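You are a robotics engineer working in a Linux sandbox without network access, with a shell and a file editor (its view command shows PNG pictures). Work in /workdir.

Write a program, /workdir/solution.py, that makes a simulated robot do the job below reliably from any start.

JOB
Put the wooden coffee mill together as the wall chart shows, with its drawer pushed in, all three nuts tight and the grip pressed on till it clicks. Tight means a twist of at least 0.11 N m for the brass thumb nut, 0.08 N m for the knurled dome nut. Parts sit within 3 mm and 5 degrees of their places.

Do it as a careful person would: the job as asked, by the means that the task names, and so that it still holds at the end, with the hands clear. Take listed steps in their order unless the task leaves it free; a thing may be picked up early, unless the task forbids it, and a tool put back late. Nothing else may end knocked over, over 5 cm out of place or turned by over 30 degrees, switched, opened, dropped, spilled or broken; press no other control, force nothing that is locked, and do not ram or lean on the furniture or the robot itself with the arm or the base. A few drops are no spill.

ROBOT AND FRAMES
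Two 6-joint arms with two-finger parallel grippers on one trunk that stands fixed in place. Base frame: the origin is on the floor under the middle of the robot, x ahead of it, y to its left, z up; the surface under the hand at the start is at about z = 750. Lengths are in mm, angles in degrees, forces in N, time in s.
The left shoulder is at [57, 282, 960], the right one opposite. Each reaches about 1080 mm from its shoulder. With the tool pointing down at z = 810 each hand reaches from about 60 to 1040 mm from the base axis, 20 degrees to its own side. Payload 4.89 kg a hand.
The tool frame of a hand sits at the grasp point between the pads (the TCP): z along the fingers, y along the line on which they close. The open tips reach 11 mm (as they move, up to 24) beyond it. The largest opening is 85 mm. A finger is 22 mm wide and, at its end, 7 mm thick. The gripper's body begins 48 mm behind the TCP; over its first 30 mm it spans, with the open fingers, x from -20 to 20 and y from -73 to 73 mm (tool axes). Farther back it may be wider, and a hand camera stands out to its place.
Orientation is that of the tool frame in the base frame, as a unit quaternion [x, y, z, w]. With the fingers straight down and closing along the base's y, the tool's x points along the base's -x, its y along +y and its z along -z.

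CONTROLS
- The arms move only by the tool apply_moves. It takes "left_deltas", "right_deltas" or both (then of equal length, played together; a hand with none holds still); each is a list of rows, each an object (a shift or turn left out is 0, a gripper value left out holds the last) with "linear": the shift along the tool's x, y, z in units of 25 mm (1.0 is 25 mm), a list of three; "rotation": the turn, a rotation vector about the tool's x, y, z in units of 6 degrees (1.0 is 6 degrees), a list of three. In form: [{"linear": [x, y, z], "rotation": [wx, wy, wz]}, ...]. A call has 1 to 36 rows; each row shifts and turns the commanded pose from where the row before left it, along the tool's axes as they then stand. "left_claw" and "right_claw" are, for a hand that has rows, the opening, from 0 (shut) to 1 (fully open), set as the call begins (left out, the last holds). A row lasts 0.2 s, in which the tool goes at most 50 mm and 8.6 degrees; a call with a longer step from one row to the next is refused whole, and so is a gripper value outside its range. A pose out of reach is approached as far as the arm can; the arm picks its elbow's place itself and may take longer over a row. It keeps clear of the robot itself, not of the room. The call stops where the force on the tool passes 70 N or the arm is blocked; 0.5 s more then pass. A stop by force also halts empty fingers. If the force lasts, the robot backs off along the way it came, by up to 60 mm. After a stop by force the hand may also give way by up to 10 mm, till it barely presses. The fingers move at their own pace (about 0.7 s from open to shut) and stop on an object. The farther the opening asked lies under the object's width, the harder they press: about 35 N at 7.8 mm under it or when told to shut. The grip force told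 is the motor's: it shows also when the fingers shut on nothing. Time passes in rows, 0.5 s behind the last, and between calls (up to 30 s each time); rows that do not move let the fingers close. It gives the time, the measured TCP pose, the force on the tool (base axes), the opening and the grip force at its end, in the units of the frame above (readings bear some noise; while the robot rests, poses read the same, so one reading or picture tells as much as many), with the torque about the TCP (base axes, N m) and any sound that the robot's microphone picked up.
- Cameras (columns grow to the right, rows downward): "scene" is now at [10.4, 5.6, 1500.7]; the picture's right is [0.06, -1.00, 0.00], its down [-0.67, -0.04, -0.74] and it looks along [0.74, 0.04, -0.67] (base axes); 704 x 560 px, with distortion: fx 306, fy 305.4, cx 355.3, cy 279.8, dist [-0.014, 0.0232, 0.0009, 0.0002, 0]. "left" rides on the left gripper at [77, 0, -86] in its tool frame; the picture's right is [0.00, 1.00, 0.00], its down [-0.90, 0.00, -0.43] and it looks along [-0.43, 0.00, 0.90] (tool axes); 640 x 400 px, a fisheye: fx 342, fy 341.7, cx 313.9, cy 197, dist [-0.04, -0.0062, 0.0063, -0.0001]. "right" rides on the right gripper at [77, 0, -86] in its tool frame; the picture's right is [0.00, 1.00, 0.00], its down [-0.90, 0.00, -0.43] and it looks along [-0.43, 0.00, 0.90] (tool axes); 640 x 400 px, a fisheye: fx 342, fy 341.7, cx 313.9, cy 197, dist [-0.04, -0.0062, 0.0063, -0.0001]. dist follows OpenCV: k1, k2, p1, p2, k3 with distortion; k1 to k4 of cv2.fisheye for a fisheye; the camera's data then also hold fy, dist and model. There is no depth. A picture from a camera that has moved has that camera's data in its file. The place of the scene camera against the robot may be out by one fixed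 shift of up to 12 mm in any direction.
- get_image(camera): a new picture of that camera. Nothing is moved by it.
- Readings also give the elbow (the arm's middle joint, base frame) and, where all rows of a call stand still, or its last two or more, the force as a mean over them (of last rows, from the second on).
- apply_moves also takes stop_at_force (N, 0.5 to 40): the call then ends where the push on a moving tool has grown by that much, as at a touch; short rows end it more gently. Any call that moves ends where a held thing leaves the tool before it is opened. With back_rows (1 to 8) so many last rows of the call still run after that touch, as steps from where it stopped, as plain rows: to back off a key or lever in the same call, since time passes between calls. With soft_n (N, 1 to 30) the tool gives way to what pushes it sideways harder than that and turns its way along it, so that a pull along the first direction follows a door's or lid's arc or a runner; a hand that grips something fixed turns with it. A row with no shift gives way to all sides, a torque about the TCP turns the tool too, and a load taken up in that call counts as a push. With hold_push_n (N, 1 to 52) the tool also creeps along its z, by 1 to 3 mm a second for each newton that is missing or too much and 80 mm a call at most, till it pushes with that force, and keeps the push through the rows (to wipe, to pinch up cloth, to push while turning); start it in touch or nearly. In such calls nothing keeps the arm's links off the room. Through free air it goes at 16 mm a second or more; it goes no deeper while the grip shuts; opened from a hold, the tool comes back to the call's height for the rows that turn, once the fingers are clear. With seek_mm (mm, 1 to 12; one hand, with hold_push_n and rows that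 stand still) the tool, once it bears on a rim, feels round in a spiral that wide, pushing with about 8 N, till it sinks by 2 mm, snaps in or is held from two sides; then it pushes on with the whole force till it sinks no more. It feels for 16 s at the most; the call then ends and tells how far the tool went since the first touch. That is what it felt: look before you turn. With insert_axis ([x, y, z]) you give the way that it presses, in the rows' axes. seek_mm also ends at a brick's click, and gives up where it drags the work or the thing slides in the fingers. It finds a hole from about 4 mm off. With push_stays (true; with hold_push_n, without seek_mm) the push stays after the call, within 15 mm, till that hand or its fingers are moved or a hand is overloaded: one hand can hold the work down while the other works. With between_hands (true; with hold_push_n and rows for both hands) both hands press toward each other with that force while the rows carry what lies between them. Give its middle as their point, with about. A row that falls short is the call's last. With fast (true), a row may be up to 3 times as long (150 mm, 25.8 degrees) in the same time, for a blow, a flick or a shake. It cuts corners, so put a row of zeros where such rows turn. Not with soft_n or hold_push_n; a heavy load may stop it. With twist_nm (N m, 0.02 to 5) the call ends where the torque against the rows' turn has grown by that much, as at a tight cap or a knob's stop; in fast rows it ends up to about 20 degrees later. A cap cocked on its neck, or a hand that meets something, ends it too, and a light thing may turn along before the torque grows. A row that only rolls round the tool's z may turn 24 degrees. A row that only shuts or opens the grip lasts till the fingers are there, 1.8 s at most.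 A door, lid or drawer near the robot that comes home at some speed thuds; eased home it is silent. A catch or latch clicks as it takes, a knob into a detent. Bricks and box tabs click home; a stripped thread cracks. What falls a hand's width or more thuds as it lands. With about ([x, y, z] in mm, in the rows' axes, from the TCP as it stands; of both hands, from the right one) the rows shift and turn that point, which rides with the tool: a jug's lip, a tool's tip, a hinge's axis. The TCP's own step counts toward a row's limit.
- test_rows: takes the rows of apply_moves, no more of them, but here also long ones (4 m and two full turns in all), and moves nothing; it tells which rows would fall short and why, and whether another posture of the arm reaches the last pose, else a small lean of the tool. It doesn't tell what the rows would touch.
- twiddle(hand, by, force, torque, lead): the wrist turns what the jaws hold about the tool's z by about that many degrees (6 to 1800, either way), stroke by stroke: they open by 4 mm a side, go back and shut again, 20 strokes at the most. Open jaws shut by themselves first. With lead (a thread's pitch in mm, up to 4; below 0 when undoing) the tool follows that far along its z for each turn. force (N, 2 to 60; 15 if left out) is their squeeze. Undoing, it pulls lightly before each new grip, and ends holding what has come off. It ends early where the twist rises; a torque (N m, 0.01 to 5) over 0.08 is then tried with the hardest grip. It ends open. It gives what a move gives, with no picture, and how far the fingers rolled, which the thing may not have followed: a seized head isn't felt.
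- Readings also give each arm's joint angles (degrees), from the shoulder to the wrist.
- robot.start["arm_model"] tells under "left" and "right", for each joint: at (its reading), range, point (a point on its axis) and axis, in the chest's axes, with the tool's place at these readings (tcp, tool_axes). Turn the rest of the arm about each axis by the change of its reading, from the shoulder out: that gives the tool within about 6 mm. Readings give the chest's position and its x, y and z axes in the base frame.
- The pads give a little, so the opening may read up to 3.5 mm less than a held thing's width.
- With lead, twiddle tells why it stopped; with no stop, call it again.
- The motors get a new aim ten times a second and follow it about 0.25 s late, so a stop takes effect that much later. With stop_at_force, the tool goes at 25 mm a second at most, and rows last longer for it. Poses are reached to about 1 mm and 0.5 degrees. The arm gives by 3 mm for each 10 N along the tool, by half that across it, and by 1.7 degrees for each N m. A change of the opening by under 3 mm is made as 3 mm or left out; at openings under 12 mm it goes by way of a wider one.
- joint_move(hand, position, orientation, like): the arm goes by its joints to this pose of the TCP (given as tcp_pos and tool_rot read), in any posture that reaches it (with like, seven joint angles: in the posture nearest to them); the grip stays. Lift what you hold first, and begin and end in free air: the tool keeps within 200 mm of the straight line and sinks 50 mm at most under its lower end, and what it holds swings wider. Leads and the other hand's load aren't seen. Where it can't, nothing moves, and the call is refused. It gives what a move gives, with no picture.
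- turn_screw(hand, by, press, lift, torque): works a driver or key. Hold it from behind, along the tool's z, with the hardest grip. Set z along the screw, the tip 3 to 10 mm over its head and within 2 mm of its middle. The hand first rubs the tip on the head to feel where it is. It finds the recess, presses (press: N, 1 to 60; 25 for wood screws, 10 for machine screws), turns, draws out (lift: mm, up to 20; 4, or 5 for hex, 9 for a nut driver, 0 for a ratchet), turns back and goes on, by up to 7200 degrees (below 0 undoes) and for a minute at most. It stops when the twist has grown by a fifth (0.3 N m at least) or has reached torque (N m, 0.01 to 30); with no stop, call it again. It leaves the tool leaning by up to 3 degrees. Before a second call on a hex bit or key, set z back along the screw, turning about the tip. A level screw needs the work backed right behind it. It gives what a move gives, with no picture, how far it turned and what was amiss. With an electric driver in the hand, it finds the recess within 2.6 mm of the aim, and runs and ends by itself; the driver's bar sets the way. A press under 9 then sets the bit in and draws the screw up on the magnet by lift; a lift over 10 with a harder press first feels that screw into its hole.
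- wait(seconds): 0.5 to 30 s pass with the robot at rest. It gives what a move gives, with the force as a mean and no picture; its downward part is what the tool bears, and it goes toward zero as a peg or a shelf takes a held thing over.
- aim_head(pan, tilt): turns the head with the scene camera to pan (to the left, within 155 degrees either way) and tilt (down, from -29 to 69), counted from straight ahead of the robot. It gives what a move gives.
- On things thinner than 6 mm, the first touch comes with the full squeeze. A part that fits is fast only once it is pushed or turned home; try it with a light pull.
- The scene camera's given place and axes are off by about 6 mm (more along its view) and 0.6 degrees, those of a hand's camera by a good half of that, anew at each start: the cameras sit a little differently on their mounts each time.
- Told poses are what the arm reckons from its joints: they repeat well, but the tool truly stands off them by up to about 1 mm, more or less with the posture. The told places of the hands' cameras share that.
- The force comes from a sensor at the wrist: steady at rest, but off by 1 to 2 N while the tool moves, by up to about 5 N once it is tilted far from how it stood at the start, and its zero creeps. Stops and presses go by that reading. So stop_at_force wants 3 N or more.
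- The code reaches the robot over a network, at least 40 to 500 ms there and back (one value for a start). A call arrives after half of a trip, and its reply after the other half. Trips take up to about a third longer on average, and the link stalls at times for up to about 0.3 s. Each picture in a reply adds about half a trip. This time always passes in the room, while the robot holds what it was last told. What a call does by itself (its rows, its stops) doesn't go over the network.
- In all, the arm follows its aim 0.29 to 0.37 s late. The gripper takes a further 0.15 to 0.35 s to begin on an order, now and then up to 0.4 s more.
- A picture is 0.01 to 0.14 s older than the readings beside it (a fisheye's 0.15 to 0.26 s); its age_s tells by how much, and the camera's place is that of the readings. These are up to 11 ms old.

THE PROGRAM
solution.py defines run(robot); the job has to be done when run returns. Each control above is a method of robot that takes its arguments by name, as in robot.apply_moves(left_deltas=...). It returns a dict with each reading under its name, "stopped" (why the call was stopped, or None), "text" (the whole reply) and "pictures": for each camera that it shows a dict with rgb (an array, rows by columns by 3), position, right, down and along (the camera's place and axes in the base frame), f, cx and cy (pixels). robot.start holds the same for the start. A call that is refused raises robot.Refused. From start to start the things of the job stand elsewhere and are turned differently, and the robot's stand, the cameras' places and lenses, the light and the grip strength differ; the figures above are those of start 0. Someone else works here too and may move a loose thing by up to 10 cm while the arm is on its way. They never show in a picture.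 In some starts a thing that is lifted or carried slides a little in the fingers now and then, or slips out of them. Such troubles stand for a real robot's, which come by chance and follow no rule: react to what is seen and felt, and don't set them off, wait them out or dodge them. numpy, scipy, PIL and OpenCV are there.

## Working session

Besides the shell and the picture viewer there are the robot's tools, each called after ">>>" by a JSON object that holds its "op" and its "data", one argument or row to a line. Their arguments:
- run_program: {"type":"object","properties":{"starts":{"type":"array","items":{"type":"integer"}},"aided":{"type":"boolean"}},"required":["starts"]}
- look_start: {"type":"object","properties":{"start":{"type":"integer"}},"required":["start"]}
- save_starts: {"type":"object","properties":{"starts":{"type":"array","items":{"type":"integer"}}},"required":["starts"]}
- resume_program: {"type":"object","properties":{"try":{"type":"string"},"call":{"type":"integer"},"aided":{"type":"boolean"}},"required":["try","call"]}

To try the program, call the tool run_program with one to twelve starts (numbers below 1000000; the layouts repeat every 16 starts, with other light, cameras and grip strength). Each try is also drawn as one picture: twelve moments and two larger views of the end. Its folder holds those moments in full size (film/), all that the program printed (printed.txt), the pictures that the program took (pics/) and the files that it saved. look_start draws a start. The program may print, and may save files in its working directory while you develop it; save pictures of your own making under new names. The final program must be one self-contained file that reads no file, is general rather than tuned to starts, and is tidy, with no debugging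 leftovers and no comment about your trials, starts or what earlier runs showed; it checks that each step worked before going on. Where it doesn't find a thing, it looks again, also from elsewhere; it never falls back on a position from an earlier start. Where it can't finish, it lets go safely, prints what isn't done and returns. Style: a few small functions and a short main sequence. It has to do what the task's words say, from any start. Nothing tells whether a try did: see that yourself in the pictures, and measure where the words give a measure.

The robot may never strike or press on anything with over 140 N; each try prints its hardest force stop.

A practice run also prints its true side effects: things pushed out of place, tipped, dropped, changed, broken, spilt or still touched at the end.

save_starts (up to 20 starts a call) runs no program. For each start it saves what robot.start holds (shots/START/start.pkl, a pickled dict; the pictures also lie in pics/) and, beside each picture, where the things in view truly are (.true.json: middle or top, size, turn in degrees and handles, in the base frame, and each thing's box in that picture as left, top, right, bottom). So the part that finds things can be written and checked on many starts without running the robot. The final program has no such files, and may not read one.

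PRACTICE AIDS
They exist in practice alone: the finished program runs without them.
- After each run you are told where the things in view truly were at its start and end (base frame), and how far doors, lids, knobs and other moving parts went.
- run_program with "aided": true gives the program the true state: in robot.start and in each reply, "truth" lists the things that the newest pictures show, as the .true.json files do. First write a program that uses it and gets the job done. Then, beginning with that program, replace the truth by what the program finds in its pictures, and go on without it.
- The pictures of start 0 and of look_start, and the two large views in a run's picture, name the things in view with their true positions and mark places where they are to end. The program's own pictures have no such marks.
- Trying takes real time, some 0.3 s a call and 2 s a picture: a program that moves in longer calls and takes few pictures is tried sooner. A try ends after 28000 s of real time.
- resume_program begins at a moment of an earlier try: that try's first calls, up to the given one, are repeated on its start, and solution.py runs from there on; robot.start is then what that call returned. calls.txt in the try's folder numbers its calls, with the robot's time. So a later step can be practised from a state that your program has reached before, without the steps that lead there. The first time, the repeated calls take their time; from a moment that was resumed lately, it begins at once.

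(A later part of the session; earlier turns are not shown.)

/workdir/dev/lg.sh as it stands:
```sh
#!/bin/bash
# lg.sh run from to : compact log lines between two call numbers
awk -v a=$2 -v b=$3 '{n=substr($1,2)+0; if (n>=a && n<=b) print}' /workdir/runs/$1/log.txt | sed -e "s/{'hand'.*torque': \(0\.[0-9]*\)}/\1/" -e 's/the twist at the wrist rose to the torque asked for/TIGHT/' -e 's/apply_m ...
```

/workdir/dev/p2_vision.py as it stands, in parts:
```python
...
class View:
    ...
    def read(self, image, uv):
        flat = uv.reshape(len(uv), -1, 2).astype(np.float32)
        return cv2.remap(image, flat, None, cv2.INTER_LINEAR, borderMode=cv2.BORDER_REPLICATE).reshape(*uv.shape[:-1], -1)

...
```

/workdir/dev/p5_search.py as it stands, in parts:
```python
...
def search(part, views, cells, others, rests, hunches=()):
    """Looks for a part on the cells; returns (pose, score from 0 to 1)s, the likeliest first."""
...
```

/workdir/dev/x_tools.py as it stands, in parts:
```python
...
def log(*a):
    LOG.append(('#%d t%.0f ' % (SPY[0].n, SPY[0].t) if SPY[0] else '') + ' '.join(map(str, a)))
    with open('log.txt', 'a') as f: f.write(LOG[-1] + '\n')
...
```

>>> {"op": "run_program", "data": {
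  "starts": [108,109,110,208,209,210,211,212,213],
  "aided": true
}}

```text
start 108: the program ran to its end; ended at 511 s after 273 calls; force stops 0; side effects: none; picture: runs/030_start108/film.png
truly, at the start (base frame, mm): coffee mill body middle [845.0, 75.0, 820.0], turned -92.0 degrees; grounds drawer middle [869.0, 281.0, 773.0], turned -90.0 degrees; black bridge middle [844.0, 187.0, 765.0], turned 0.0 degrees; mill spindle middle [877.0, -165.0, 813.0], turned -90.0 degrees; grinding ring middle [949.0, -161.0, 764.0], turned -90.0 degrees; copper hopper middle [937.0, -63.0, 773.0], turned -90.0 degrees; white spacer middle [767.0, -185.0, 760.0], turned 63.0 degrees; setting wheel middle [820.0, -74.0, 758.0], turned 81.0 degrees; mill crank middle [864.0, -73.0, 765.0], turned -90.0 degrees; brass thumb nut middle [774.0, 309.0, 761.0], turned -90.0 degrees; brass thumb nut middle [774.0, 257.0, 761.0], turned -90.0 degrees; knurled dome nut middle [815.0, -159.0, 764.0], turned -90.0 degrees; wooden crank grip middle [710.0, -2.0, 763.0], turned -140.0 degrees; mug middle [820.0, 395.0, 797.0], turned 110.0 degrees; left mill tray middle [844.0, 247.0, 756.0], turned -90.0 degrees; bar spoon middle [775.0, -360.0, 754.0], turned 88.0 degrees
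truly, at the end (base frame, mm): coffee mill body middle [756.0, 71.0, 820.0], turned -89.0 degrees; grounds drawer middle [688.0, 70.0, 781.0], turned -89.0 degrees; black bridge middle [844.0, 187.0, 765.0], turned 0.0 degrees; mill spindle middle [877.0, -165.0, 813.0], turned -90.0 degrees; grinding ring middle [949.0, -161.0, 764.0], turned -90.0 degrees; copper hopper middle [937.0, -63.0, 773.0], turned -90.0 degrees; white spacer middle [767.0, -185.0, 760.0], turned 63.0 degrees; setting wheel middle [820.0, -74.0, 758.0], turned 81.0 degrees; mill crank middle [864.0, -73.0, 765.0], turned -90.0 degrees; brass thumb nut middle [774.0, 309.0, 761.0], turned -90.0 degrees; brass thumb nut middle [774.0, 257.0, 761.0], turned -90.0 degrees; knurled dome nut middle [815.0, -159.0, 764.0], turned -90.0 degrees; wooden crank grip middle [653.0, -166.0, 766.0], turned 45.0 degrees; mug middle [820.0, 395.0, 797.0], turned 110.0 degrees; left mill tray middle [844.0, 247.0, 756.0], turned -90.0 degrees; bar spoon middle [775.0, -360.0, 754.0], turned 88.0 degrees
Mishap: the drawer slipped out of the fingers
Mishap: the drawer does not go home
Mishap: the drawer does not go home
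Mishap: the drawer does not go home
Mishap: the drawer does not go home
Mishap: the drawer does not go home
Mishap: the drawer does not go home
Mishap: the drawer does not go home
Not done: giving up on the drawer

start 109: the program ran to its end; ended at 1373 s after 472 calls; force stops 0; side effects: none; picture: runs/030_start109/film.png
truly, at the start (base frame, mm): coffee mill body middle [790.0, 70.0, 820.0], turned -90.0 degrees; grounds drawer middle [819.0, 281.0, 773.0], turned -90.0 degrees; black bridge middle [794.0, 187.0, 765.0], turned 0.0 degrees; mill spindle middle [827.0, -165.0, 813.0], turned -90.0 degrees; grinding ring middle [899.0, -161.0, 764.0], turned -90.0 degrees; copper hopper middle [887.0, -63.0, 773.0], turned -90.0 degrees; white spacer middle [715.0, -39.0, 760.0], turned -113.0 degrees; setting wheel middle [765.0, -45.0, 758.0], turned -90.0 degrees; mill crank middle [814.0, -73.0, 765.0], turned -90.0 degrees; brass thumb nut middle [724.0, 309.0, 761.0], turned -90.0 degrees; brass thumb nut middle [724.0, 257.0, 761.0], turned -90.0 degrees; knurled dome nut middle [765.0, -159.0, 764.0], turned -90.0 degrees; wooden crank grip middle [732.0, -112.0, 767.0], turned -29.0 degrees; mug middle [770.0, 395.0, 797.0], turned 110.0 degrees
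truly, at the end (base frame, mm): coffee mill body middle [687.0, 67.0, 820.0], turned -92.0 degrees; grounds drawer middle [665.0, 67.0, 781.0], turned -92.0 degrees; black bridge middle [686.0, 68.0, 878.0], turned 88.0 degrees; mill spindle middle [686.0, 68.0, 864.0], turned 178.0 degrees; grinding ring middle [687.0, 68.0, 834.0], turned -62.0 degrees; copper hopper middle [687.0, 68.0, 855.0], turned -77.0 degrees; white spacer middle [686.0, 67.0, 890.0], turned 137.0 degrees; setting wheel middle [686.0, 67.0, 900.0], turned 160.0 degrees; mill crank middle [684.0, 33.0, 915.0], turned -92.0 degrees; brass thumb nut middle [688.0, 116.0, 889.0], turned 157.0 degrees; brass thumb nut middle [685.0, 18.0, 889.0], turned -176.0 degrees; knurled dome nut middle [686.0, 67.0, 924.0], turned 152.0 degrees; wooden crank grip middle [683.0, -2.0, 927.0], turned -136.0 degrees; mug middle [770.0, 395.0, 797.0], turned 110.0 degrees; bar spoon middle [725.0, -360.0, 754.0], turned 88.0 degrees
Mishap: the bridge slipped out of the fingers
Mishap: the crank is not where it was
The coffee mill is put together.

start 110: the program ran to its end; ended at 1472 s after 462 calls; force stops 0; side effects: none; picture: runs/030_start110/film.png
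truly, at the start (base frame, mm): coffee mill body middle [790.0, -37.0, 820.0], turned -91.0 degrees; grounds drawer middle [819.0, 181.0, 773.0], turned -90.0 degrees; black bridge middle [794.0, 87.0, 765.0], turned 0.0 degrees; mill spindle middle [827.0, -265.0, 813.0], turned -90.0 degrees; grinding ring middle [899.0, -261.0, 764.0], turned -90.0 degrees; copper hopper middle [887.0, -163.0, 773.0], turned -90.0 degrees; white spacer middle [722.0, -168.0, 760.0], turned -101.0 degrees; setting wheel middle [765.0, -145.0, 758.0], turned -90.0 degrees; mill crank middle [814.0, -173.0, 765.0], turned -90.0 degrees; brass thumb nut middle [724.0, 209.0, 761.0], turned -90.0 degrees; brass thumb nut middle [724.0, 157.0, 761.0], turned -90.0 degrees; knurled dome nut middle [744.0, -275.0, 764.0], turned -120.0 degrees; wooden crank grip middle [735.0, -213.0, 767.0], turned -17.0 degrees; mug middle [770.0, 295.0, 797.0], turned 110.0 degrees; tall glass middle [790.0, 400.0, 825.0], turned -90.0 degrees; paper straw middle [773.0, 481.0, 858.0], turned -84.0 degrees
truly, at the end (base frame, mm): coffee mill body middle [685.0, -34.0, 820.0], turned -90.0 degrees; grounds drawer middle [664.0, -34.0, 781.0], turned -90.0 degrees; black bridge middle [686.0, -33.0, 878.0], turned -90.0 degrees; mill spindle middle [685.0, -34.0, 864.0], turned -171.0 degrees; grinding ring middle [685.0, -34.0, 834.0], turned -60.0 degrees; copper hopper middle [686.0, -35.0, 855.0], turned -60.0 degrees; white spacer middle [685.0, -34.0, 890.0], turned -139.0 degrees; setting wheel middle [686.0, -34.0, 900.0], turned 145.0 degrees; mill crank middle [686.0, -68.0, 915.0], turned -91.0 degrees; brass thumb nut middle [685.0, 15.0, 889.0], turned -68.0 degrees; brass thumb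 nut middle [685.0, -83.0, 889.0], turned -179.0 degrees; knurled dome nut middle [686.0, -34.0, 924.0], turned 122.0 degrees; wooden crank grip middle [685.0, -103.0, 927.0], turned -135.0 degrees; mug middle [770.0, 295.0, 797.0], turned 110.0 degrees; tall glass middle [790.0, 400.0, 825.0], turned -90.0 degrees; paper straw middle [773.0, 481.0, 858.0], turned -84.0 degrees
The coffee mill is put together.

start 208: the simulator could not run this start; take another

start 209: the simulator could not run this start; take another

start 210: the program ran to its end; ended at 3478 s after 1243 calls; force stops 0; side effects: yoghurt open tipped; spilled 106 ml or g; yoghurt open was pushed out of place; foil scrap was pushed out of place; cm crank was dropped, not set down; cm spindle was dropped, not set down; picture: runs/030_start210/film.png
truly, at the start (base frame, mm): coffee mill body middle [790.0, 70.0, 820.0], turned -90.0 degrees; grounds drawer middle [819.0, 281.0, 773.0], turned -90.0 degrees; black bridge middle [794.0, 187.0, 765.0], turned 0.0 degrees; mill spindle middle [827.0, -165.0, 813.0], turned -90.0 degrees; grinding ring middle [899.0, -161.0, 764.0], turned -90.0 degrees; copper hopper middle [887.0, -63.0, 773.0], turned -90.0 degrees; white spacer middle [766.0, -170.0, 760.0], turned -60.0 degrees; setting wheel middle [764.0, -83.0, 758.0], turned -96.0 degrees; mill crank middle [814.0, -73.0, 765.0], turned -90.0 degrees; brass thumb nut middle [724.0, 309.0, 761.0], turned -90.0 degrees; brass thumb nut middle [724.0, 257.0, 761.0], turned -90.0 degrees; knurled dome nut middle [718.0, -52.0, 764.0], turned -149.0 degrees; wooden crank grip middle [725.0, -173.0, 767.0], turned 77.0 degrees; mug middle [770.0, 395.0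, 797.0], turned 110.0 degrees; left mill tray middle [794.0, 247.0, 756.0], turned -90.0 degrees; bar spoon middle [725.0, -360.0, 754.0], turned 88.0 degrees
truly, at the end (base frame, mm): coffee mill body middle [686.0, 70.0, 820.0], turned -90.0 degrees; grounds drawer middle [665.0, 71.0, 781.0], turned -90.0 degrees; black bridge middle [723.0, 111.0, 840.0], turned -64.0 degrees; mill spindle middle [685.0, 67.0, 864.0], turned -90.0 degrees; grinding ring middle [686.0, 70.0, 834.0], turned 109.0 degrees; copper hopper middle [686.0, 71.0, 855.0], turned -11.0 degrees; white spacer middle [676.0, 19.0, 842.0], turned -26.0 degrees; setting wheel middle [606.0, -168.0, 754.0], turned 94.0 degrees; mill crank middle [564.0, -248.0, 762.0], turned 50.0 degrees; brass thumb nut middle [602.0, 308.0, 760.0], turned 178.0 degrees; brass thumb nut middle [688.0, 80.0, 854.0], turned 30.0 degrees; knurled dome nut middle [705.0, -29.0, 764.0], turned -148.0 degrees; wooden crank grip middle [566.0, -86.0, 766.0], turned -67.0 degrees; mug middle [769.0, 395.0, 797.0], turned 110.0 degrees; left mill tray middle [794.0, 247.0, 756.0], turned -90.0 degrees; bar spoon middle [725.0, -360.0, 754.0], turned 88.0 degrees
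truly, parts that move: syrup pump slides from 0 (shut) to 13 (open) mm: -0 at the start, -0 to -0 on the way, -0 at the end
Mishap: the drawer slipped out of the fingers
Mishap: the spindle slipped out of the fingers
Mishap: the spindle slipped out of the fingers
Mishap: the grinding ring slipped out of the fingers
Mishap: the hopper slipped out of the fingers
Mishap: the bridge slipped out of the fingers
Mishap: there is no way to take the bridge
Mishap: the bridge is nowhere to be seen
Mishap: the bridge is nowhere to be seen
Mishap: the bridge is nowhere to be seen
Mishap: the bridge is nowhere to be seen
Mishap: the bridge is nowhere to be seen
Mishap: the bridge is nowhere to be seen
Mishap: the left thumb nut slipped out of the fingers
Mishap: the right thumb nut slipped out of the fingers
Mishap: the right thumb nut is nowhere to be seen
Mishap: the right thumb nut is nowhere to be seen
Mishap: the right thumb nut is nowhere to be seen
Mishap: the right thumb nut is nowhere to be seen
Mishap: the right thumb nut is nowhere to be seen
Mishap: the right thumb nut is nowhere to be seen
Mishap: the right thumb nut is nowhere to be seen
Mishap: there is no way to take the spacer
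Mishap: the spacer slipped out of the fingers
Mishap: there is no way to take the spacer
Mishap: the left hand did not get to its place
Mishap: the left hand did not get to its place
Mishap: there is no way to take the spacer
Mishap: the spacer is nowhere to be seen
Mishap: the spacer is nowhere to be seen
Mishap: the setting wheel slipped out of the fingers
Mishap: the crank slipped out of the fingers
Mishap: there is no way to take the crank
Mishap: there is no way to take the crank
Mishap: the crank slipped out of the fingers
Mishap: the fingers did not get the dome nut
Mishap: the fingers did not get the dome nut
Mishap: there is no way to take the dome nut
Mishap: the fingers met something beside the dome nut
Mishap: there is no way to take the dome nut
Mishap: there is no way to take the dome nut
Mishap: there is no way to take the dome nut
Mishap: there is no way to take the dome nut
Mishap: the grip is not where it was
Mishap: the grip slipped out of the fingers
Mishap: the grip slipped out of the fingers
Mishap: the grip could not be turned the right way up
Mishap: the grip could not be turned the right way up
The coffee mill is put together.

start 211: the program ran to its end; ended at 2973 s after 1179 calls; force stops 0; side effects: none; picture: runs/030_start211/film.png
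truly, at the start (base frame, mm): coffee mill body middle [790.0, 70.0, 820.0], turned -90.0 degrees; grounds drawer middle [819.0, 281.0, 773.0], turned -90.0 degrees; black bridge middle [794.0, 187.0, 765.0], turned 0.0 degrees; mill spindle middle [827.0, -165.0, 813.0], turned -90.0 degrees; grinding ring middle [899.0, -161.0, 764.0], turned -90.0 degrees; copper hopper middle [887.0, -63.0, 773.0], turned -90.0 degrees; white spacer middle [771.0, -99.0, 760.0], turned -90.0 degrees; setting wheel middle [765.0, -45.0, 758.0], turned -90.0 degrees; mill crank middle [814.0, -73.0, 765.0], turned -90.0 degrees; brass thumb nut middle [724.0, 309.0, 761.0], turned -90.0 degrees; brass thumb nut middle [731.0, 233.0, 761.0], turned 140.0 degrees; knurled dome nut middle [765.0, -159.0, 764.0], turned -90.0 degrees; wooden crank grip middle [674.0, 38.0, 763.0], turned 68.0 degrees; mug middle [770.0, 395.0, 797.0], turned 110.0 degrees; left mill tray middle [794.0, 247.0, 756.0], turned -90.0 degrees; bar spoon middle [725.0, -360.0, 754.0], turned 88.0 degrees
truly, at the end (base frame, mm): coffee mill body middle [686.0, 69.0, 820.0], turned -90.0 degrees; grounds drawer middle [664.0, 68.0, 781.0], turned -90.0 degrees; black bridge middle [533.0, 104.0, 754.0], turned -32.0 degrees; mill spindle middle [689.0, 74.0, 847.0], turned 130.0 degrees; grinding ring middle [569.0, -279.0, 760.0], turned -112.0 degrees; copper hopper middle [965.0, 191.0, 786.0], turned 100.0 degrees; white spacer middle [564.0, -88.0, 756.0], turned -157.0 degrees; setting wheel middle [643.0, -88.0, 754.0], turned 32.0 degrees; mill crank middle [566.0, -229.0, 762.0], turned 46.0 degrees; brass thumb nut middle [644.0, 387.0, 757.0], turned -54.0 degrees; brass thumb nut middle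 [603.0, 306.0, 757.0], turned 98.0 degrees; knurled dome nut middle [563.0, -127.0, 761.0], turned -31.0 degrees; wooden crank grip middle [644.0, -168.0, 766.0], turned -153.0 degrees; mug middle [770.0, 395.0, 797.0], turned 110.0 degrees; left mill tray middle [793.0, 247.0, 756.0], turned -90.0 degrees; bar spoon middle [725.0, -360.0, 754.0], turned 88.0 degrees
Mishap: the drawer slipped out of the fingers
Mishap: the spindle slipped out of the fingers
Mishap: the grinding ring slipped out of the fingers
Mishap: the grinding ring could not be lined up
Mishap: the grinding ring could not be lined up
Mishap: the grinding ring could not be lined up
Mishap: the grinding ring could not be lined up
Mishap: the grinding ring could not be lined up
Mishap: the grinding ring could not be lined up
Mishap: the grinding ring is not where it was
Mishap: the hopper slipped out of the fingers
Mishap: the hopper is nowhere to be seen
Mishap: the hopper is nowhere to be seen
Mishap: the hopper is nowhere to be seen
Mishap: the hopper is nowhere to be seen
Mishap: the hopper is nowhere to be seen
Mishap: the hopper is nowhere to be seen
Mishap: the hopper is nowhere to be seen
Mishap: the bridge slipped out of the fingers
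Mishap: the bridge is nowhere to be seen
Mishap: the bridge is nowhere to be seen
Mishap: the bridge is nowhere to be seen
Mishap: the bridge is nowhere to be seen
Mishap: the bridge is nowhere to be seen
Mishap: the bridge is nowhere to be seen
Mishap: the bridge is nowhere to be seen
Mishap: the left thumb nut slipped out of the fingers
Mishap: the right thumb nut slipped out of the fingers
Mishap: the spacer slipped out of the fingers
Mishap: the spacer slipped out of the fingers
Mishap: there is no way to take the spacer
Mishap: there is no way to take the spacer
Mishap: the setting wheel slipped out of the fingers
Mishap: there is no way to take the setting wheel
Mishap: there is no way to take the setting wheel
Mishap: the crank slipped out of the fingers
Mishap: the dome nut slipped out of the fingers
Mishap: the grip slipped out of the fingers
The coffee mill is put together.

start 212: the program did not end by itself; ended at 1000 s after 439 calls; force stops 0; side effects: cm thumb a on the floor; picture: runs/030_start212/film.png
truly, at the start (base frame, mm): coffee mill body middle [790.0, -30.0, 820.0], turned -90.0 degrees; grounds drawer middle [819.0, 181.0, 773.0], turned -90.0 degrees; black bridge middle [794.0, 87.0, 765.0], turned 0.0 degrees; mill spindle middle [827.0, -265.0, 813.0], turned -90.0 degrees; grinding ring middle [899.0, -261.0, 764.0], turned -90.0 degrees; copper hopper middle [887.0, -163.0, 773.0], turned -90.0 degrees; white spacer middle [767.0, -229.0, 760.0], turned -138.0 degrees; setting wheel middle [765.0, -145.0, 758.0], turned -90.0 degrees; mill crank middle [814.0, -173.0, 765.0], turned -90.0 degrees; brass thumb nut middle [724.0, 209.0, 761.0], turned -90.0 degrees; brass thumb nut middle [724.0, 157.0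, 761.0], turned -90.0 degrees; knurled dome nut middle [770.0, -268.0, 764.0], turned -147.0 degrees; wooden crank grip middle [726.0, -227.0, 770.0], turned -90.0 degrees; bar spoon middle [725.0, -460.0, 754.0], turned 88.0 degrees; blue ice cream ball middle [813.0, -370.0, 779.0], turned -10.0 degrees; green ice cream ball middle [831.0, -339.0, 779.0], turned -50.0 degrees
truly, at the end (base frame, mm): coffee mill body middle [685.0, -31.0, 820.0], turned -90.0 degrees; grounds drawer middle [664.0, -32.0, 781.0], turned -90.0 degrees; black bridge middle [726.0, 14.0, 840.0], turned -59.0 degrees; mill spindle middle [685.0, -31.0, 863.0], turned -90.0 degrees; grinding ring middle [686.0, -31.0, 834.0], turned 90.0 degrees; copper hopper middle [686.0, -31.0, 855.0], turned -100.0 degrees; white spacer middle [767.0, -229.0, 760.0], turned -138.0 degrees; setting wheel middle [765.0, -145.0, 758.0], turned -90.0 degrees; mill crank middle [798.0, -181.0, 765.0], turned -123.0 degrees; brass thumb nut middle [725.0, 156.0, 761.0], turned -90.0 degrees; knurled dome nut middle [770.0, -269.0, 764.0], turned -147.0 degrees; wooden crank grip middle [726.0, -227.0, 770.0], turned -90.0 degrees; left mill tray middle [795.0, 147.0, 756.0], turned -90.0 degrees; mug middle [770.0, 296.0, 797.0], turned 110.0 degrees; opened yoghurt bottle middle [915.0, 200.0, 799.0], turned 80.0 degrees; crumpled foil lid middle [951.0, 132.0, 753.0], turned -38.0 degrees
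Mishap: the drawer slipped out of the fingers
Mishap: the fingers met something beside the drawer
Mishap: the spindle slipped out of the fingers
Mishap: the grinding ring slipped out of the fingers
Mishap: the hopper slipped out of the fingers
Mishap: the bridge slipped out of the fingers
Mishap: the bridge slipped out of the fingers
Mishap: there is no way to take the bridge
Mishap: the bridge is nowhere to be seen
Mishap: the bridge is nowhere to be seen
Mishap: the bridge is nowhere to be seen
Mishap: the bridge is nowhere to be seen
Mishap: the bridge is nowhere to be seen
Mishap: the left thumb nut slipped out of the fingers

start 213: the program ran to its end; ended at 3034 s after 1154 calls; force stops 1, the hardest at 70 N; side effects: none; picture: runs/030_start213/film.png
truly, at the start (base frame, mm): coffee mill body middle [790.0, -30.0, 820.0], turned -90.0 degrees; grounds drawer middle [819.0, 181.0, 773.0], turned -90.0 degrees; black bridge middle [794.0, 87.0, 765.0], turned 0.0 degrees; mill spindle middle [827.0, -265.0, 813.0], turned -90.0 degrees; grinding ring middle [899.0, -261.0, 764.0], turned -90.0 degrees; copper hopper middle [887.0, -163.0, 773.0], turned -90.0 degrees; white spacer middle [785.0, -264.0, 760.0], turned 47.0 degrees; setting wheel middle [765.0, -145.0, 758.0], turned -90.0 degrees; mill crank middle [814.0, -173.0, 765.0], turned -90.0 degrees; brass thumb nut middle [724.0, 209.0, 761.0], turned -90.0 degrees; brass thumb nut middle [726.0, 147.0, 761.0], turned 83.0 degrees; knurled dome nut middle [721.0, -171.0, 764.0], turned 131.0 degrees; wooden crank grip middle [658.0, -233.0, 763.0], turned -179.0 degrees; bar spoon middle [725.0, -460.0, 754.0], turned 88.0 degrees; blue ice cream ball middle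 [813.0, -370.0, 779.0], turned -10.0 degrees; green ice cream ball middle [831.0, -339.0, 779.0], turned -50.0 degrees
truly, at the end (base frame, mm): 
the fingers
Mishap: the fingers did not get the spindle
Mishap: the grinding ring slipped out of the fingers
Mishap: the grinding ring could not be lined up
Mishap: the grinding ring could not be lined up
Mishap: the grinding ring could not be lined up
Mishap: the grinding ring could not be lined up
Mishap: the grinding ring could not be lined up
Mishap: the grinding ring could not be lined up
Mishap: the grinding ring could not be lined up
Mishap: the hopper slipped out of the fingers
Mishap: the bridge slipped out of the fingers
Mishap: there is no way to take the bridge
Mishap: the bridge is nowhere to be seen
Mishap: the bridge is nowhere to be seen
Mishap: the bridge is nowhere to be seen
Mishap: the bridge is nowhere to be seen
Mishap: the bridge is nowhere to be seen
Mishap: the bridge is nowhere to be seen
Mishap: the left thumb nut slipped out of the fingers
Mishap: there is no way to take the left thumb nut
Mishap: there is no way to take the left thumb nut
Mishap: there is no way to take the left thumb nut
Mishap: there is no way to take the left thumb nut
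Mishap: there is no way to take the left thumb nut
Mishap: there is no way to take the left thumb nut
Mishap: there is no way to take the left thumb nut
Mishap: the right thumb nut slipped out of the fingers
Mishap: the spacer slipped out of the fingers
Mishap: the right hand did not get to its place
Mishap: the setting wheel slipped out of the fingers
Mishap: the crank slipped out of the fingers
Mishap: there is no way to take the crank
Mishap: there is no way to take the crank
Mishap: there is no way to take the crank
Mishap: there is no way to take the crank
Mishap: there is no way to take the crank
Mishap: there is no way to take the crank
Mishap: there is no way to take the crank
Mishap: the dome nut slipped out of the fingers
Mishap: the dome nut is not where it was
Mishap: there is no way to take the dome nut
Mishap: there is no way to take the dome nut
Mishap: the dome nut is not where it was
Mishap: there is no way to take the dome nut
Mishap: there is no way to take the dome nut
Mishap: there is no way to take the dome nut
Mishap: the grip slipped out of the fingers
Mishap: the grip slipped out of the fingers
Mishap: there is no way to take the grip
Mishap: there is no way to take the grip
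Mishap: there is no way to take the grip
Mishap: there is no way to take the grip
Mishap: there is no way to take the grip
Mishap: there is no way to take the grip
The coffee mill is put together.
```

```bash
cd /workdir/runs; for s in 108 109 110 208 209 210 211 212 213; do echo "== $s: $(tail -1 030_start$s/log.txt | cut -c1-150)"; done; tail -3 030_start212/printed.txt; dmesg 2>/dev/null | tail -5; ../dev/lg.sh 030_start108 40 175 200 | cut -c1-200
```

```text
== 108: #273 t511 END wall 812 cpu 116 mem 296
== 109: #472 t1373 END wall 3857 cpu 239 mem 282
== 110: #462 t1472 END wall 3550 cpu 176 mem 282
== 208: #298 t870   find spindle False need 0.4 [0.29, 0.29, 0.28, 0.27] [881.7  39.3 767. ][ 133.6    1.  -120. ] ERR [150.6 -82.4 -86.4] lean 96 (true z821.
== 209: #370 t1129   find spindle False need 0.4 [0.29, 0.28, 0.27, 0.26] [942.8 262.  770.4][ 61.6  68.7 -85.6] ERR [ 95.7 358.3  10.1] lean 82 (true z746.0 
== 210: #1243 t3478 END wall 5663 cpu 958 mem 892
== 211: #1179 t2973 END wall 5130 cpu 966 mem 356
== 212: #433 t991 MISHAP the left thumb nut slipped out of the fingers | last fit 0.69
== 213: #1154 t3034 END wall 5209 cpu 1007 mem 1082
Mishap: the bridge is nowhere to be seen
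Mishap: the bridge is nowhere to be seen
Mishap: the left thumb nut slipped out of the fingers
#43 t108 mill True 0.62 moved [-0.4 -0.1] [844.1 76.6 750. ][ 0. 0. -2.2] ERR [-0.9 1.6 1. ] (true z750.0 yaw -92.0 tilt 0)
#52 t124 mill True 0.59 moved [ 1.3 -0.1] [735.3 72.6 750. ][ 0. 0. -0.3] ERR [-0.7 0.6 1. ] (true z750.0 yaw -90.0 tilt 0)
#52 t124 STEP slide_drawer_in drawer wall 339
#57 t132 mill True 0.53 moved [-1.7 -0.3] [733.6 72.3 750. ][ 0. 0. -0.8] ERR [-2.4 0.3 1. ] (true z750.0 yaw -90.0 tilt 0)
#57 t132 plan drawer left 3.1 [853. 241. 799.] y-0 t15 tips [ 26.4 -40. 21.8]
#61 t138 find drawer True need 0.25 [0.55, 0.46, 0.0] [833.9 280.9 754. ][0. 0. 0.1] ERR [-2.4 -0.1 0.2] (true z754.0 yaw -90.0 tilt 0)
#61 t138 plan drawer left 3.1 [854. 241. 799.] y0 t15 tips [ 26.4 -40. 21.8]
#68 t152 load drawer True [0.66, 0.52] shift [-0.9 0. 2.5] turn [0.1 0. 0.2] gap 4.8 ERR [-0. 0. -1.5] lean 1 (true z764.0 yaw -91.0 tilt 0)
#69 t156 {} [602.9 37.3 812.3] F [ 0.3 -0.7 1.1] | row 10 (left hand): the held thing left the tool
#69 t156 MISHAP the drawer slipped out of the fingers | last fit 0.52
#78 t172 find drawer True need 0.4 [0.58, 0.58, 0.58, 0.54] [580.2 79.7 750. ][ 0. 0. -0.1] ERR [-0. 1.6 0.2] (true z750.0 yaw -90.0 tilt 0)
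#81 t200 mill True 0.53 moved [-0.6 -0.1] [733. 72.2 750. ][ 0. 0. -0.] ERR [-3. 0.2 1. ] (true z750.0 yaw -90.0 tilt 0)
#81 t200 plan drawer left 3.0 [601. 40. 794.] y-0 t15 tips [ 26.8 -40. 20.7]
#85 t206 find drawer True need 0.25 [0.58, 0.53, 0.53, 0.5] [579. 79. 750.][ 0. 0. -0.4] ERR [-1.3 0.8 0.2] (true z750.0 yaw -90.0 tilt 0)
#85 t206 plan drawer left 3.0 [599. 39. 794.] y-0 t15 tips [ 26.8 -40. 20.7]
#92 t220 load drawer True [0.58, 0.5] shift [-0.8 -0.1 1.7] turn [0.1 0. 0.4] gap 4.8 ERR [-0.1 -0.2 -1.4] lean 1 (true z765.0 yaw -91.0 tilt 1)
#99 t235 {saf: 3.5} [652.5 31.9 807.8] F [ 1.5 0.3 -3.9] | row 21 (left hand): touch
#105 t242 mill True 0.55 moved [-0.7 -0. ] [732.3 72.2 750. ][0. 0. 0.3] ERR [-3.7 0.2 1. ] (true z750.0 yaw -90.0 tilt 0)
#105 t242 gap 49.4 0.55 ERR [46.6 0. -0.8] (true z754.0 yaw -90.0 tilt 6)
#108 t248 {saf: 4} [585.4 71.8 791.6] F [-0.2 -0.5 1.4] | row 9 (left hand): touch
#113 t254 mill True 0.55 moved [ 0.9 -0.1] [733.2 72.1 750. ][ 0. 0. -0.2] ERR [-2.8 0.1 1. ] (true z750.0 yaw -90.0 tilt 0)
#113 t254 gap 43.1 0.60 ERR [43.4 0.2 -0.8] (true z755.0 yaw -90.0 tilt 6)
#116 t261 {saf: 4} [586.8 72.6 792. ] F [ 0.1 -0.8 0.4] | row 7 (left hand): touch
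#121 t267 mill True 0.51 moved [1.3 0.2] [734.5 72.2 750. ][ 0. 0. -0.4] ERR [-3.5 0.2 1. ] (true z750.0 yaw -90.0 tilt 0)
#121 t267 gap 42.7 0.59 ERR [42.7 0.4 -0.8] (true z755.0 yaw -90.0 tilt 6)
#124 t274 {saf: 4} [588.5 73. 791.4] F [ 0.1 -0.5 0.6] | row 7 (left hand): touch
#125 t276 MISHAP the drawer does not go home | last fit 0.59
#129 t280 mill True 0.53 moved [ 1.2 -0.3] [735.7 71.9 750. ][ 0. 0. -0.8] ERR [-3.3 -0.1 1. ] (true z750.0 yaw -90.0 tilt 0)
#129 t280 gap 42.6 0.53 ERR [42.9 0.2 -0.8] (true z755.0 yaw -90.0 tilt 6)
#132 t287 {saf: 4} [589.6 74.3 792.5] F [-0.1 -0.7 1.3] | row 6 (left hand): touch
#137 t292 mill True 0.55 moved [ 0.9 -0.1] [736.6 71.8 750. ][ 0. 0. -0.] ERR [-2.4 -0.2 1. ] (true z750.0 yaw -90.0 tilt 0)
#137 t292 gap 43.0 0.58 ERR [42.8 0.8 -0.8] (true z755.0 yaw -90.0 tilt 6)
#140 t299 {saf: 4} [590. 73.1 791.3] F [-0.2 -1.3 1.4] | row 7 (left hand): touch
#145 t304 mill True 0.57 moved [1.2 0.2] [737.8 72.1 750. ][ 0. 0. -0.1] ERR [-3.2 0.1 1. ] (true z750.0 yaw -90.0 tilt 0)
#145 t304 gap 43.0 0.57 ERR [43.1 1.1 -0.8] (true z755.0 yaw -90.0 tilt 6)
#148 t311 {saf: 4} [591.4 73.4 791.9] F [ 0.3 -0.8 0.9] | row 6 (left hand): touch
#149 t313 MISHAP the drawer does not go home | last fit 0.57
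#153 t317 mill True 0.52 moved [0.3 0. ] [738.1 72.1 750. ][0. 0. 0.1] ERR [-2.9 0.1 1. ] (true z750.0 yaw -90.0 tilt 0)
#153 t317 gap 43.0 0.56 ERR [42.4 1.1 -0.8] (true z755.0 yaw -90.0 tilt 6)
#156 t324 {saf: 4} [592.2 72.4 791.7] F [ 0. -1. 0.8] | row 7 (left hand): touch
#161 t329 mill True 0.50 moved [ 1.4 -0.2] [739.5 71.9 750. ][ 0. 0. -0.] ERR [-2.5 -0.1 1. ] (true z750.0 yaw -90.0 tilt 0)
#161 t329 gap 43.4 0.55 ERR [42.7 0.9 -0.8] (true z755.0 yaw -90.0 tilt 6)
#164 t336 {saf: 4} [593. 71.6 792.1] F [-0.2 -0.9 1.5] | row 7 (left hand): touch
#169 t342 mill True 0.55 moved [ 0.6 -0.1] [740.1 71.7 750. ][ 0. 0. -0.1] ERR [-2.9 -0.3 1. ] (true z750.0 yaw -90.0 tilt 0)
#169 t342 gap 42.9 0.56 ERR [42.4 0.8 -0.8] (true z755.0 yaw -90.0 tilt 6)
#172 t349 {saf: 4} [593.8 71.9 791.5] F [-0.1 -0.5 1.6] | row 6 (left hand): touch
#173 t350 MISHAP the drawer does not go home | last fit 0.56
```

```bash
cd /workdir/runs; cat > ../dev/drops.py <<'E'
import sys,re
for run in sys.argv[1:]:
    print('==',run); L=open('/workdir/runs/%s/log.txt'%run).read().split('\n')
    for i,l in enumerate(L):
        if ' DROP ' in l:
            name=l.split('DROP ')[1].split(' row')[0]; out=[]; first=None
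            for m in L[i+1:]:
                if ' DROP ' in m: out.append('->drop'); break
                if re.search(r' (OK|FAILED) ',m): out.append(m.split()[2]); break
                if ' find '+name in m and first is None: first=m
                if 'MISHAP' in m and 'slipped' not in m and 'giving' not in m:
                    w=m.split('MISHAP ')[1].split(' |')[0].replace(name,'').replace('the ','')[:22]
                    if not out or out[-1]!=w: out.append(w)
                if ' aside ' in m: out.append('aside')
            f=first and re.sub(r'need 0.\d+ ','',first.split(name)[1])
            f=f and re.sub(r'\]\[[^\]]*\] ','] ',f)
            print(l.split()[0],name,re.sub(r' +',' ',l.split('row')[1]),'|',f and re.sub(r' +',' ',re.sub(r'(\[0\.\d+), [^\]]*\]',r'\1]',f)),'|',','.join(out))
E
python3 ../dev/drops.py 030_start2* | cut -c1-250
```

```text
== 030_start208
#73 drawer  6 of 11 [577.2 242.3 841.1] |  True [0.5] [617.2 298.8 752.3] ERR [-0. -0.7 0.8] lean 8 (true z748.0 yaw -93.0 tilt 7) | aside,OK
#142 spindle  10 of 14 [685.3 110.8 995.5] |  False [0.41] [751.2 215.5 766.5] ERR [ 79.8 35.3 -86.3] lean 96 (true z821.0 yaw -172.0 tilt 97) | there is no way to tak, is not where it was,there is no way to tak, is not where it was,there is no way t
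== 030_start209
#151 drawer  0 of 11 [797.1 126.7 837.6] |  True [0.57] [831.6 178.3 754. ] ERR [-0.6 0.6 0.2] (true z754.0 yaw -91.0 tilt 0) | OK
#208 spindle  8 of 14 [773. -91.8 997.6] |  False [0.4] [ 841.6 -157. 754. ] ERR [-0.3 -2. 44.5] (true z746.0 yaw -104.0 tilt 92) | there is no way to tak, is not where it was
== 030_start210
#52 drawer  7 of 12 [561.9 186.9 834. ] |  True [0.6] [574. 230.7 750. ] ERR [-0.3 0.6 0.2] (true z750.0 yaw -90.0 tilt 0) | OK
#108 spindle  6 of 14 [744.6 -25.7 961.5] |  True [0.52] [753.5 -41.4 754. ] ERR [-0.5 1.6 0.5] (true z754.0 yaw -91.0 tilt 0) | ->drop
#126 spindle  3 of 9 [725.2 6.2 995.1] |  True [0.46] [750.4 -38.8 754. ] ERR [-0.5 1.2 0.5] (true z754.0 yaw -88.0 tilt 0) | OK
#162 grinding ring  3 of 17 [814.6 -80.4 849.2] |  True [0.67] [ 867.3 -126.8 754. ] ERR [-0.6 1.2 0.5] (true z754.0 yaw -86.0 tilt 0) | OK
#206 hopper  11 of 15 [692.1 62. 988.6] |  False [0.0] None  | OK
#267 bridge  10 of 16 [708.7 95.5 969.8] |  False [0.28] [813.7 -7.1 756.5] ERR [ 90.6 -118.8 -79.8] lean 25 (true z836.0 yaw -61.0 tilt 0) | there is no way to tak, is nowhere to be seen,FAILED
#422 left thumb nut  11 of 13 [684.2 119.9 969.9] |  False [0.0] None  | aside,aside,OK
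#489 right thumb nut  10 of 14 [689.4 48.3 974.2] |  False [0.0] None  |  is nowhere to be seen,FAILED
#684 spacer  12 of 16 [ 680.2 70.2 1011.4] |  False [0.3] [769.3 -7.7 758.2] ERR [ 93.8 -20.8 -84.1] lean 93 (true z836.0 yaw -26.0 tilt 0) | there is no way to tak,left hand did not get ,there is no way to tak, is nowhere to be seen,FAILED
#815 setting wheel  11 of 14 [ 683.8 75.7 1006.8] |  True [0.61] [782.9 -30.6 758.8] ERR [ 0.8 0.1 -0. ] lean 18 (true z753.0 yaw 172.0 tilt 18) | aside,aside,OK
#868 crank  3 of 18 [788.1 -42.9 905.3] |  True [0.54] [793.1 -19.4 772.1] ERR [ 0.1 0.4 -10.9] lean 177 (true z754.0 yaw -79.0 tilt 6) | there is no way to tak,aside,->drop
#912 crank  13 of 19 [ 690.7 4.2 1008.3] |  True [0.63] [620. -39. 750.] ERR [-0.8 1.5 -1. ] (true z750.0 yaw -5.0 tilt 0) | aside,aside,OK
#1058 grip  7 of 13 [654.5 -17.6 984.5] |  True [0.6] [572.2 -34.5 763.3] ERR [ 0.8 -0.1 -0.1] lean 91 (true z746.0 yaw -129.0 tilt 90) | aside,->drop
#1088 grip  0 of 13 [597.5 -62.4 844.1] |  True [0.52] [555.8 -69.9 783. ] ERR [-0.3 0.1 0.5] lean 180 (true z750.0 yaw 68.0 tilt 180) | aside,aside,aside, could not be turned r,aside,aside,aside, could not be turned r,aside,aside,OK
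== 030_start211
#63 drawer  1 of 12 [718.6 221.8 835.2] |  True [0.55] [766.7 274.9 754. ] ERR [-0.6 -0.1 0.2] (true z754.0 yaw -92.0 tilt 0) | OK
#120 spindle  12 of 15 [686.7 68.8 995.5] | None | OK
#137 grinding ring  0 of 17 [ 872.9 -147.7 848. ] |  True [0.52] [ 898.9 -163.7 751.8] ERR [-0.4 -0.7 -1.7] lean 2 (true z754.0 yaw -90.0 tilt 0) | aside, could not be lined up,aside, could not be lined up,aside, could not be lined up,aside, could no
#450 hopper  12 of 15 [681.4 63.7 986.6] |  False [0.24] [764.2 1.4 779. ] ERR [ 58.2 -39.1 -81.3] lean 72 (true z830.0 yaw -92.0 tilt 24) |  is nowhere to be seen,FAILED
#627 bridge  13 of 17 [692.3 74.5 971. ] |  False [0.19] [733.4 147.1 757. ] ERR [ 79.4 68.1 -86. ] (true z830.0 yaw 35.0 tilt 167) |  is nowhere to be seen,FAILED
#812 left thumb nut  3 of 13 [715. 192.5 929.3] |  True [0.68] [724.5 209.8 754. ] ERR [-0.5 -1.2 0. ] (true z754.0 yaw 143.0 tilt 0) | aside,OK
#845 right thumb nut  7 of 16 [704.7 159.9 958.2] |  True [0.67] [721.7 187.9 760.6] ERR [-0.7 -0. -0.4] lean 65 (true z749.0 yaw -69.0 tilt 60) | aside,aside,OK
#893 spacer  7 of 13 [711.6 17.2 970.1] |  True [0.61] [794.1 -66.8 755.7] ERR [-1.2 -2.5 1.5] lean 18 (true z754.0 yaw -156.0 tilt 180) | aside,->drop
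#927 spacer  0 of 13 [586.2 -60.5 835.4] |  True [0.67] [568.4 -95.2 757.8] ERR [ 0.8 -1.7 0.9] lean 89 (true z747.0 yaw -24.0 tilt 90) | there is no way to tak,aside,aside,OK
#989 setting wheel  5 of 13 [732.1 -1.3 954.5] |  True [0.56] [755.1 -33.8 754. ] ERR [-0.8 -1.8 -4.6] (true z753.0 yaw -102.0 tilt 18) | there is no way to tak,aside,aside,OK
#1058 crank  2 of 17 [791.6 -38.8 883.5] |  True [0.62] [803.9 -32.6 754. ] ERR [-0.1 -2.9 0. ] (true z754.0 yaw -85.0 tilt 0) | aside,OK
#1092 dome nut  4 of 15 [729.7 -66.2 911.6] |  True [0.56] [ 788. -153.2 764.1] ERR [-1.6 -0.6 -0.2] lean 86 (true z750.0 yaw -113.0 tilt 87) | aside,aside,OK
#1138 grip  14 of 19 [669.9 -21.6 954.8] |  True [0.67] [658.2 -39. 746.2] ERR [-1. -0.9 -3.3] lean 4 (true z750.0 yaw -126.0 tilt 0) | aside,aside,OK
== 030_start212
#53 drawer  2 of 11 [691.1 116. 835.7] |  True [0.54] [730.7 164.4 768.7] ERR [-0.9 0.2 0.6] lean 9 (true z754.0 yaw -90.0 tilt 9) | fingers met something ,aside,OK
#142 spindle  12 of 14 [686.2 -32.6 995.6] | None | OK
#156 grinding ring  2 of 17 [ 833.6 -203.2 848.1] |  True [0.68] [ 854.3 -194.7 771.8] ERR [ 0. -0. 0.1] lean 59 (true z741.0 yaw -82.0 tilt 58) | aside,OK
#217 hopper  7 of 15 [771.4 -85.7 961.1] |  False [0.43] [785. -60.9 750. ] ERR [-0.8 -0.9 0. ] (true z750.0 yaw -162.0 tilt 0) | OK
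#286 bridge  11 of 17 [703.2 -11.3 968.9] |  False [0.27] [727.1 52.2 774. ] ERR [ 0.3 37.3 -62.2] lean 18 (true z836.0 yaw -59.0 tilt 0) | there is no way to tak, is nowhere to be seen,FAILED
#432 left thumb nut  8 of 13 [690.3 46.1 957.6] | None | 
== 030_start213
#51 drawer  7 of 12 [557.9 88.5 835.9] |  True [0.59] [546.1 122.9 750. ] ERR [-0.2 0.8 0.2] (true z750.0 yaw -89.0 tilt 0) | OK
#105 spindle  11 of 15 [690.4 -37.2 994.4] | None | fingers did not get ,OK
#125 grinding ring  0 of 17 [ 873.2 -245.9 857.9] |  True [0.55] [ 898.1 -260.4 754. ] ERR [-0.8 0.6 0.5] (true z754.0 yaw -91.0 tilt 0) |  could not be lined up,aside, could not be lined up,aside, could not be lined up,aside, could not be lined up,a
#444 hopper  0 of 15 [ 840.7 -131.5 831.9] |  True [0.54] [ 885.9 -162.8 754. ] ERR [-1. 0.2 0. ] (true z754.0 yaw -90.0 tilt 0) | aside,OK
#480 bridge  9 of 16 [717.2 2.2 968.3] |  False [0.17] [737.9 13.9 785.6] ERR [ 4.9 -3.4 -50.8] lean 26 (true z836.0 yaw -49.0 tilt 0) | there is no way to tak, is nowhere to be seen,FAILED
#638 left thumb nut  8 of 13 [689.8 51.1 958.3] |  False [0.0] None  | there is no way to tak,FAILED
#730 right thumb nut  2 of 14 [717.6 109.7 917. ] |  True [0.67] [723.8 135.2 754. ] ERR [-0.2 -0.8 0. ] (true z754.0 yaw 72.0 tilt 0) | aside,OK
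#765 spacer  9 of 15 [709.6 -87.1 973. ] |  True [0.57] [728.3 -97.9 750. ] ERR [0.3 1.1 0. ] (true z750.0 yaw -61.0 tilt 180) | right hand did not get,aside,OK
#808 setting wheel  3 of 12 [ 739.9 -107.3 937.7] |  True [0.73] [ 760.3 -139.7 754. ]  | aside,OK
#841 crank  5 of 17 [ 771.1 -111.4 885.1] |  True [0.54] [ 743.3 -121.4 767.4]  | there is no way to tak,FAILED
#904 dome nut  10 of 13 [689. -22.3 971.1] |  True [0.48] [623.7 -91.1 750. ]  |  is not where it was,there is no way to tak, is not where it was,there is no way to tak,FAILED
#1072 grip  0 of 15 [ 652.7 -215.3 821. ] |  True [0.52] [ 594.1 -240. 758.3]  | aside,->drop
#1103 grip  7 of 10 [685.1 -95.5 947.6] |  True [0.56] [ 702.4 -120.2 766. ]  | there is no way to tak,FAILED
```

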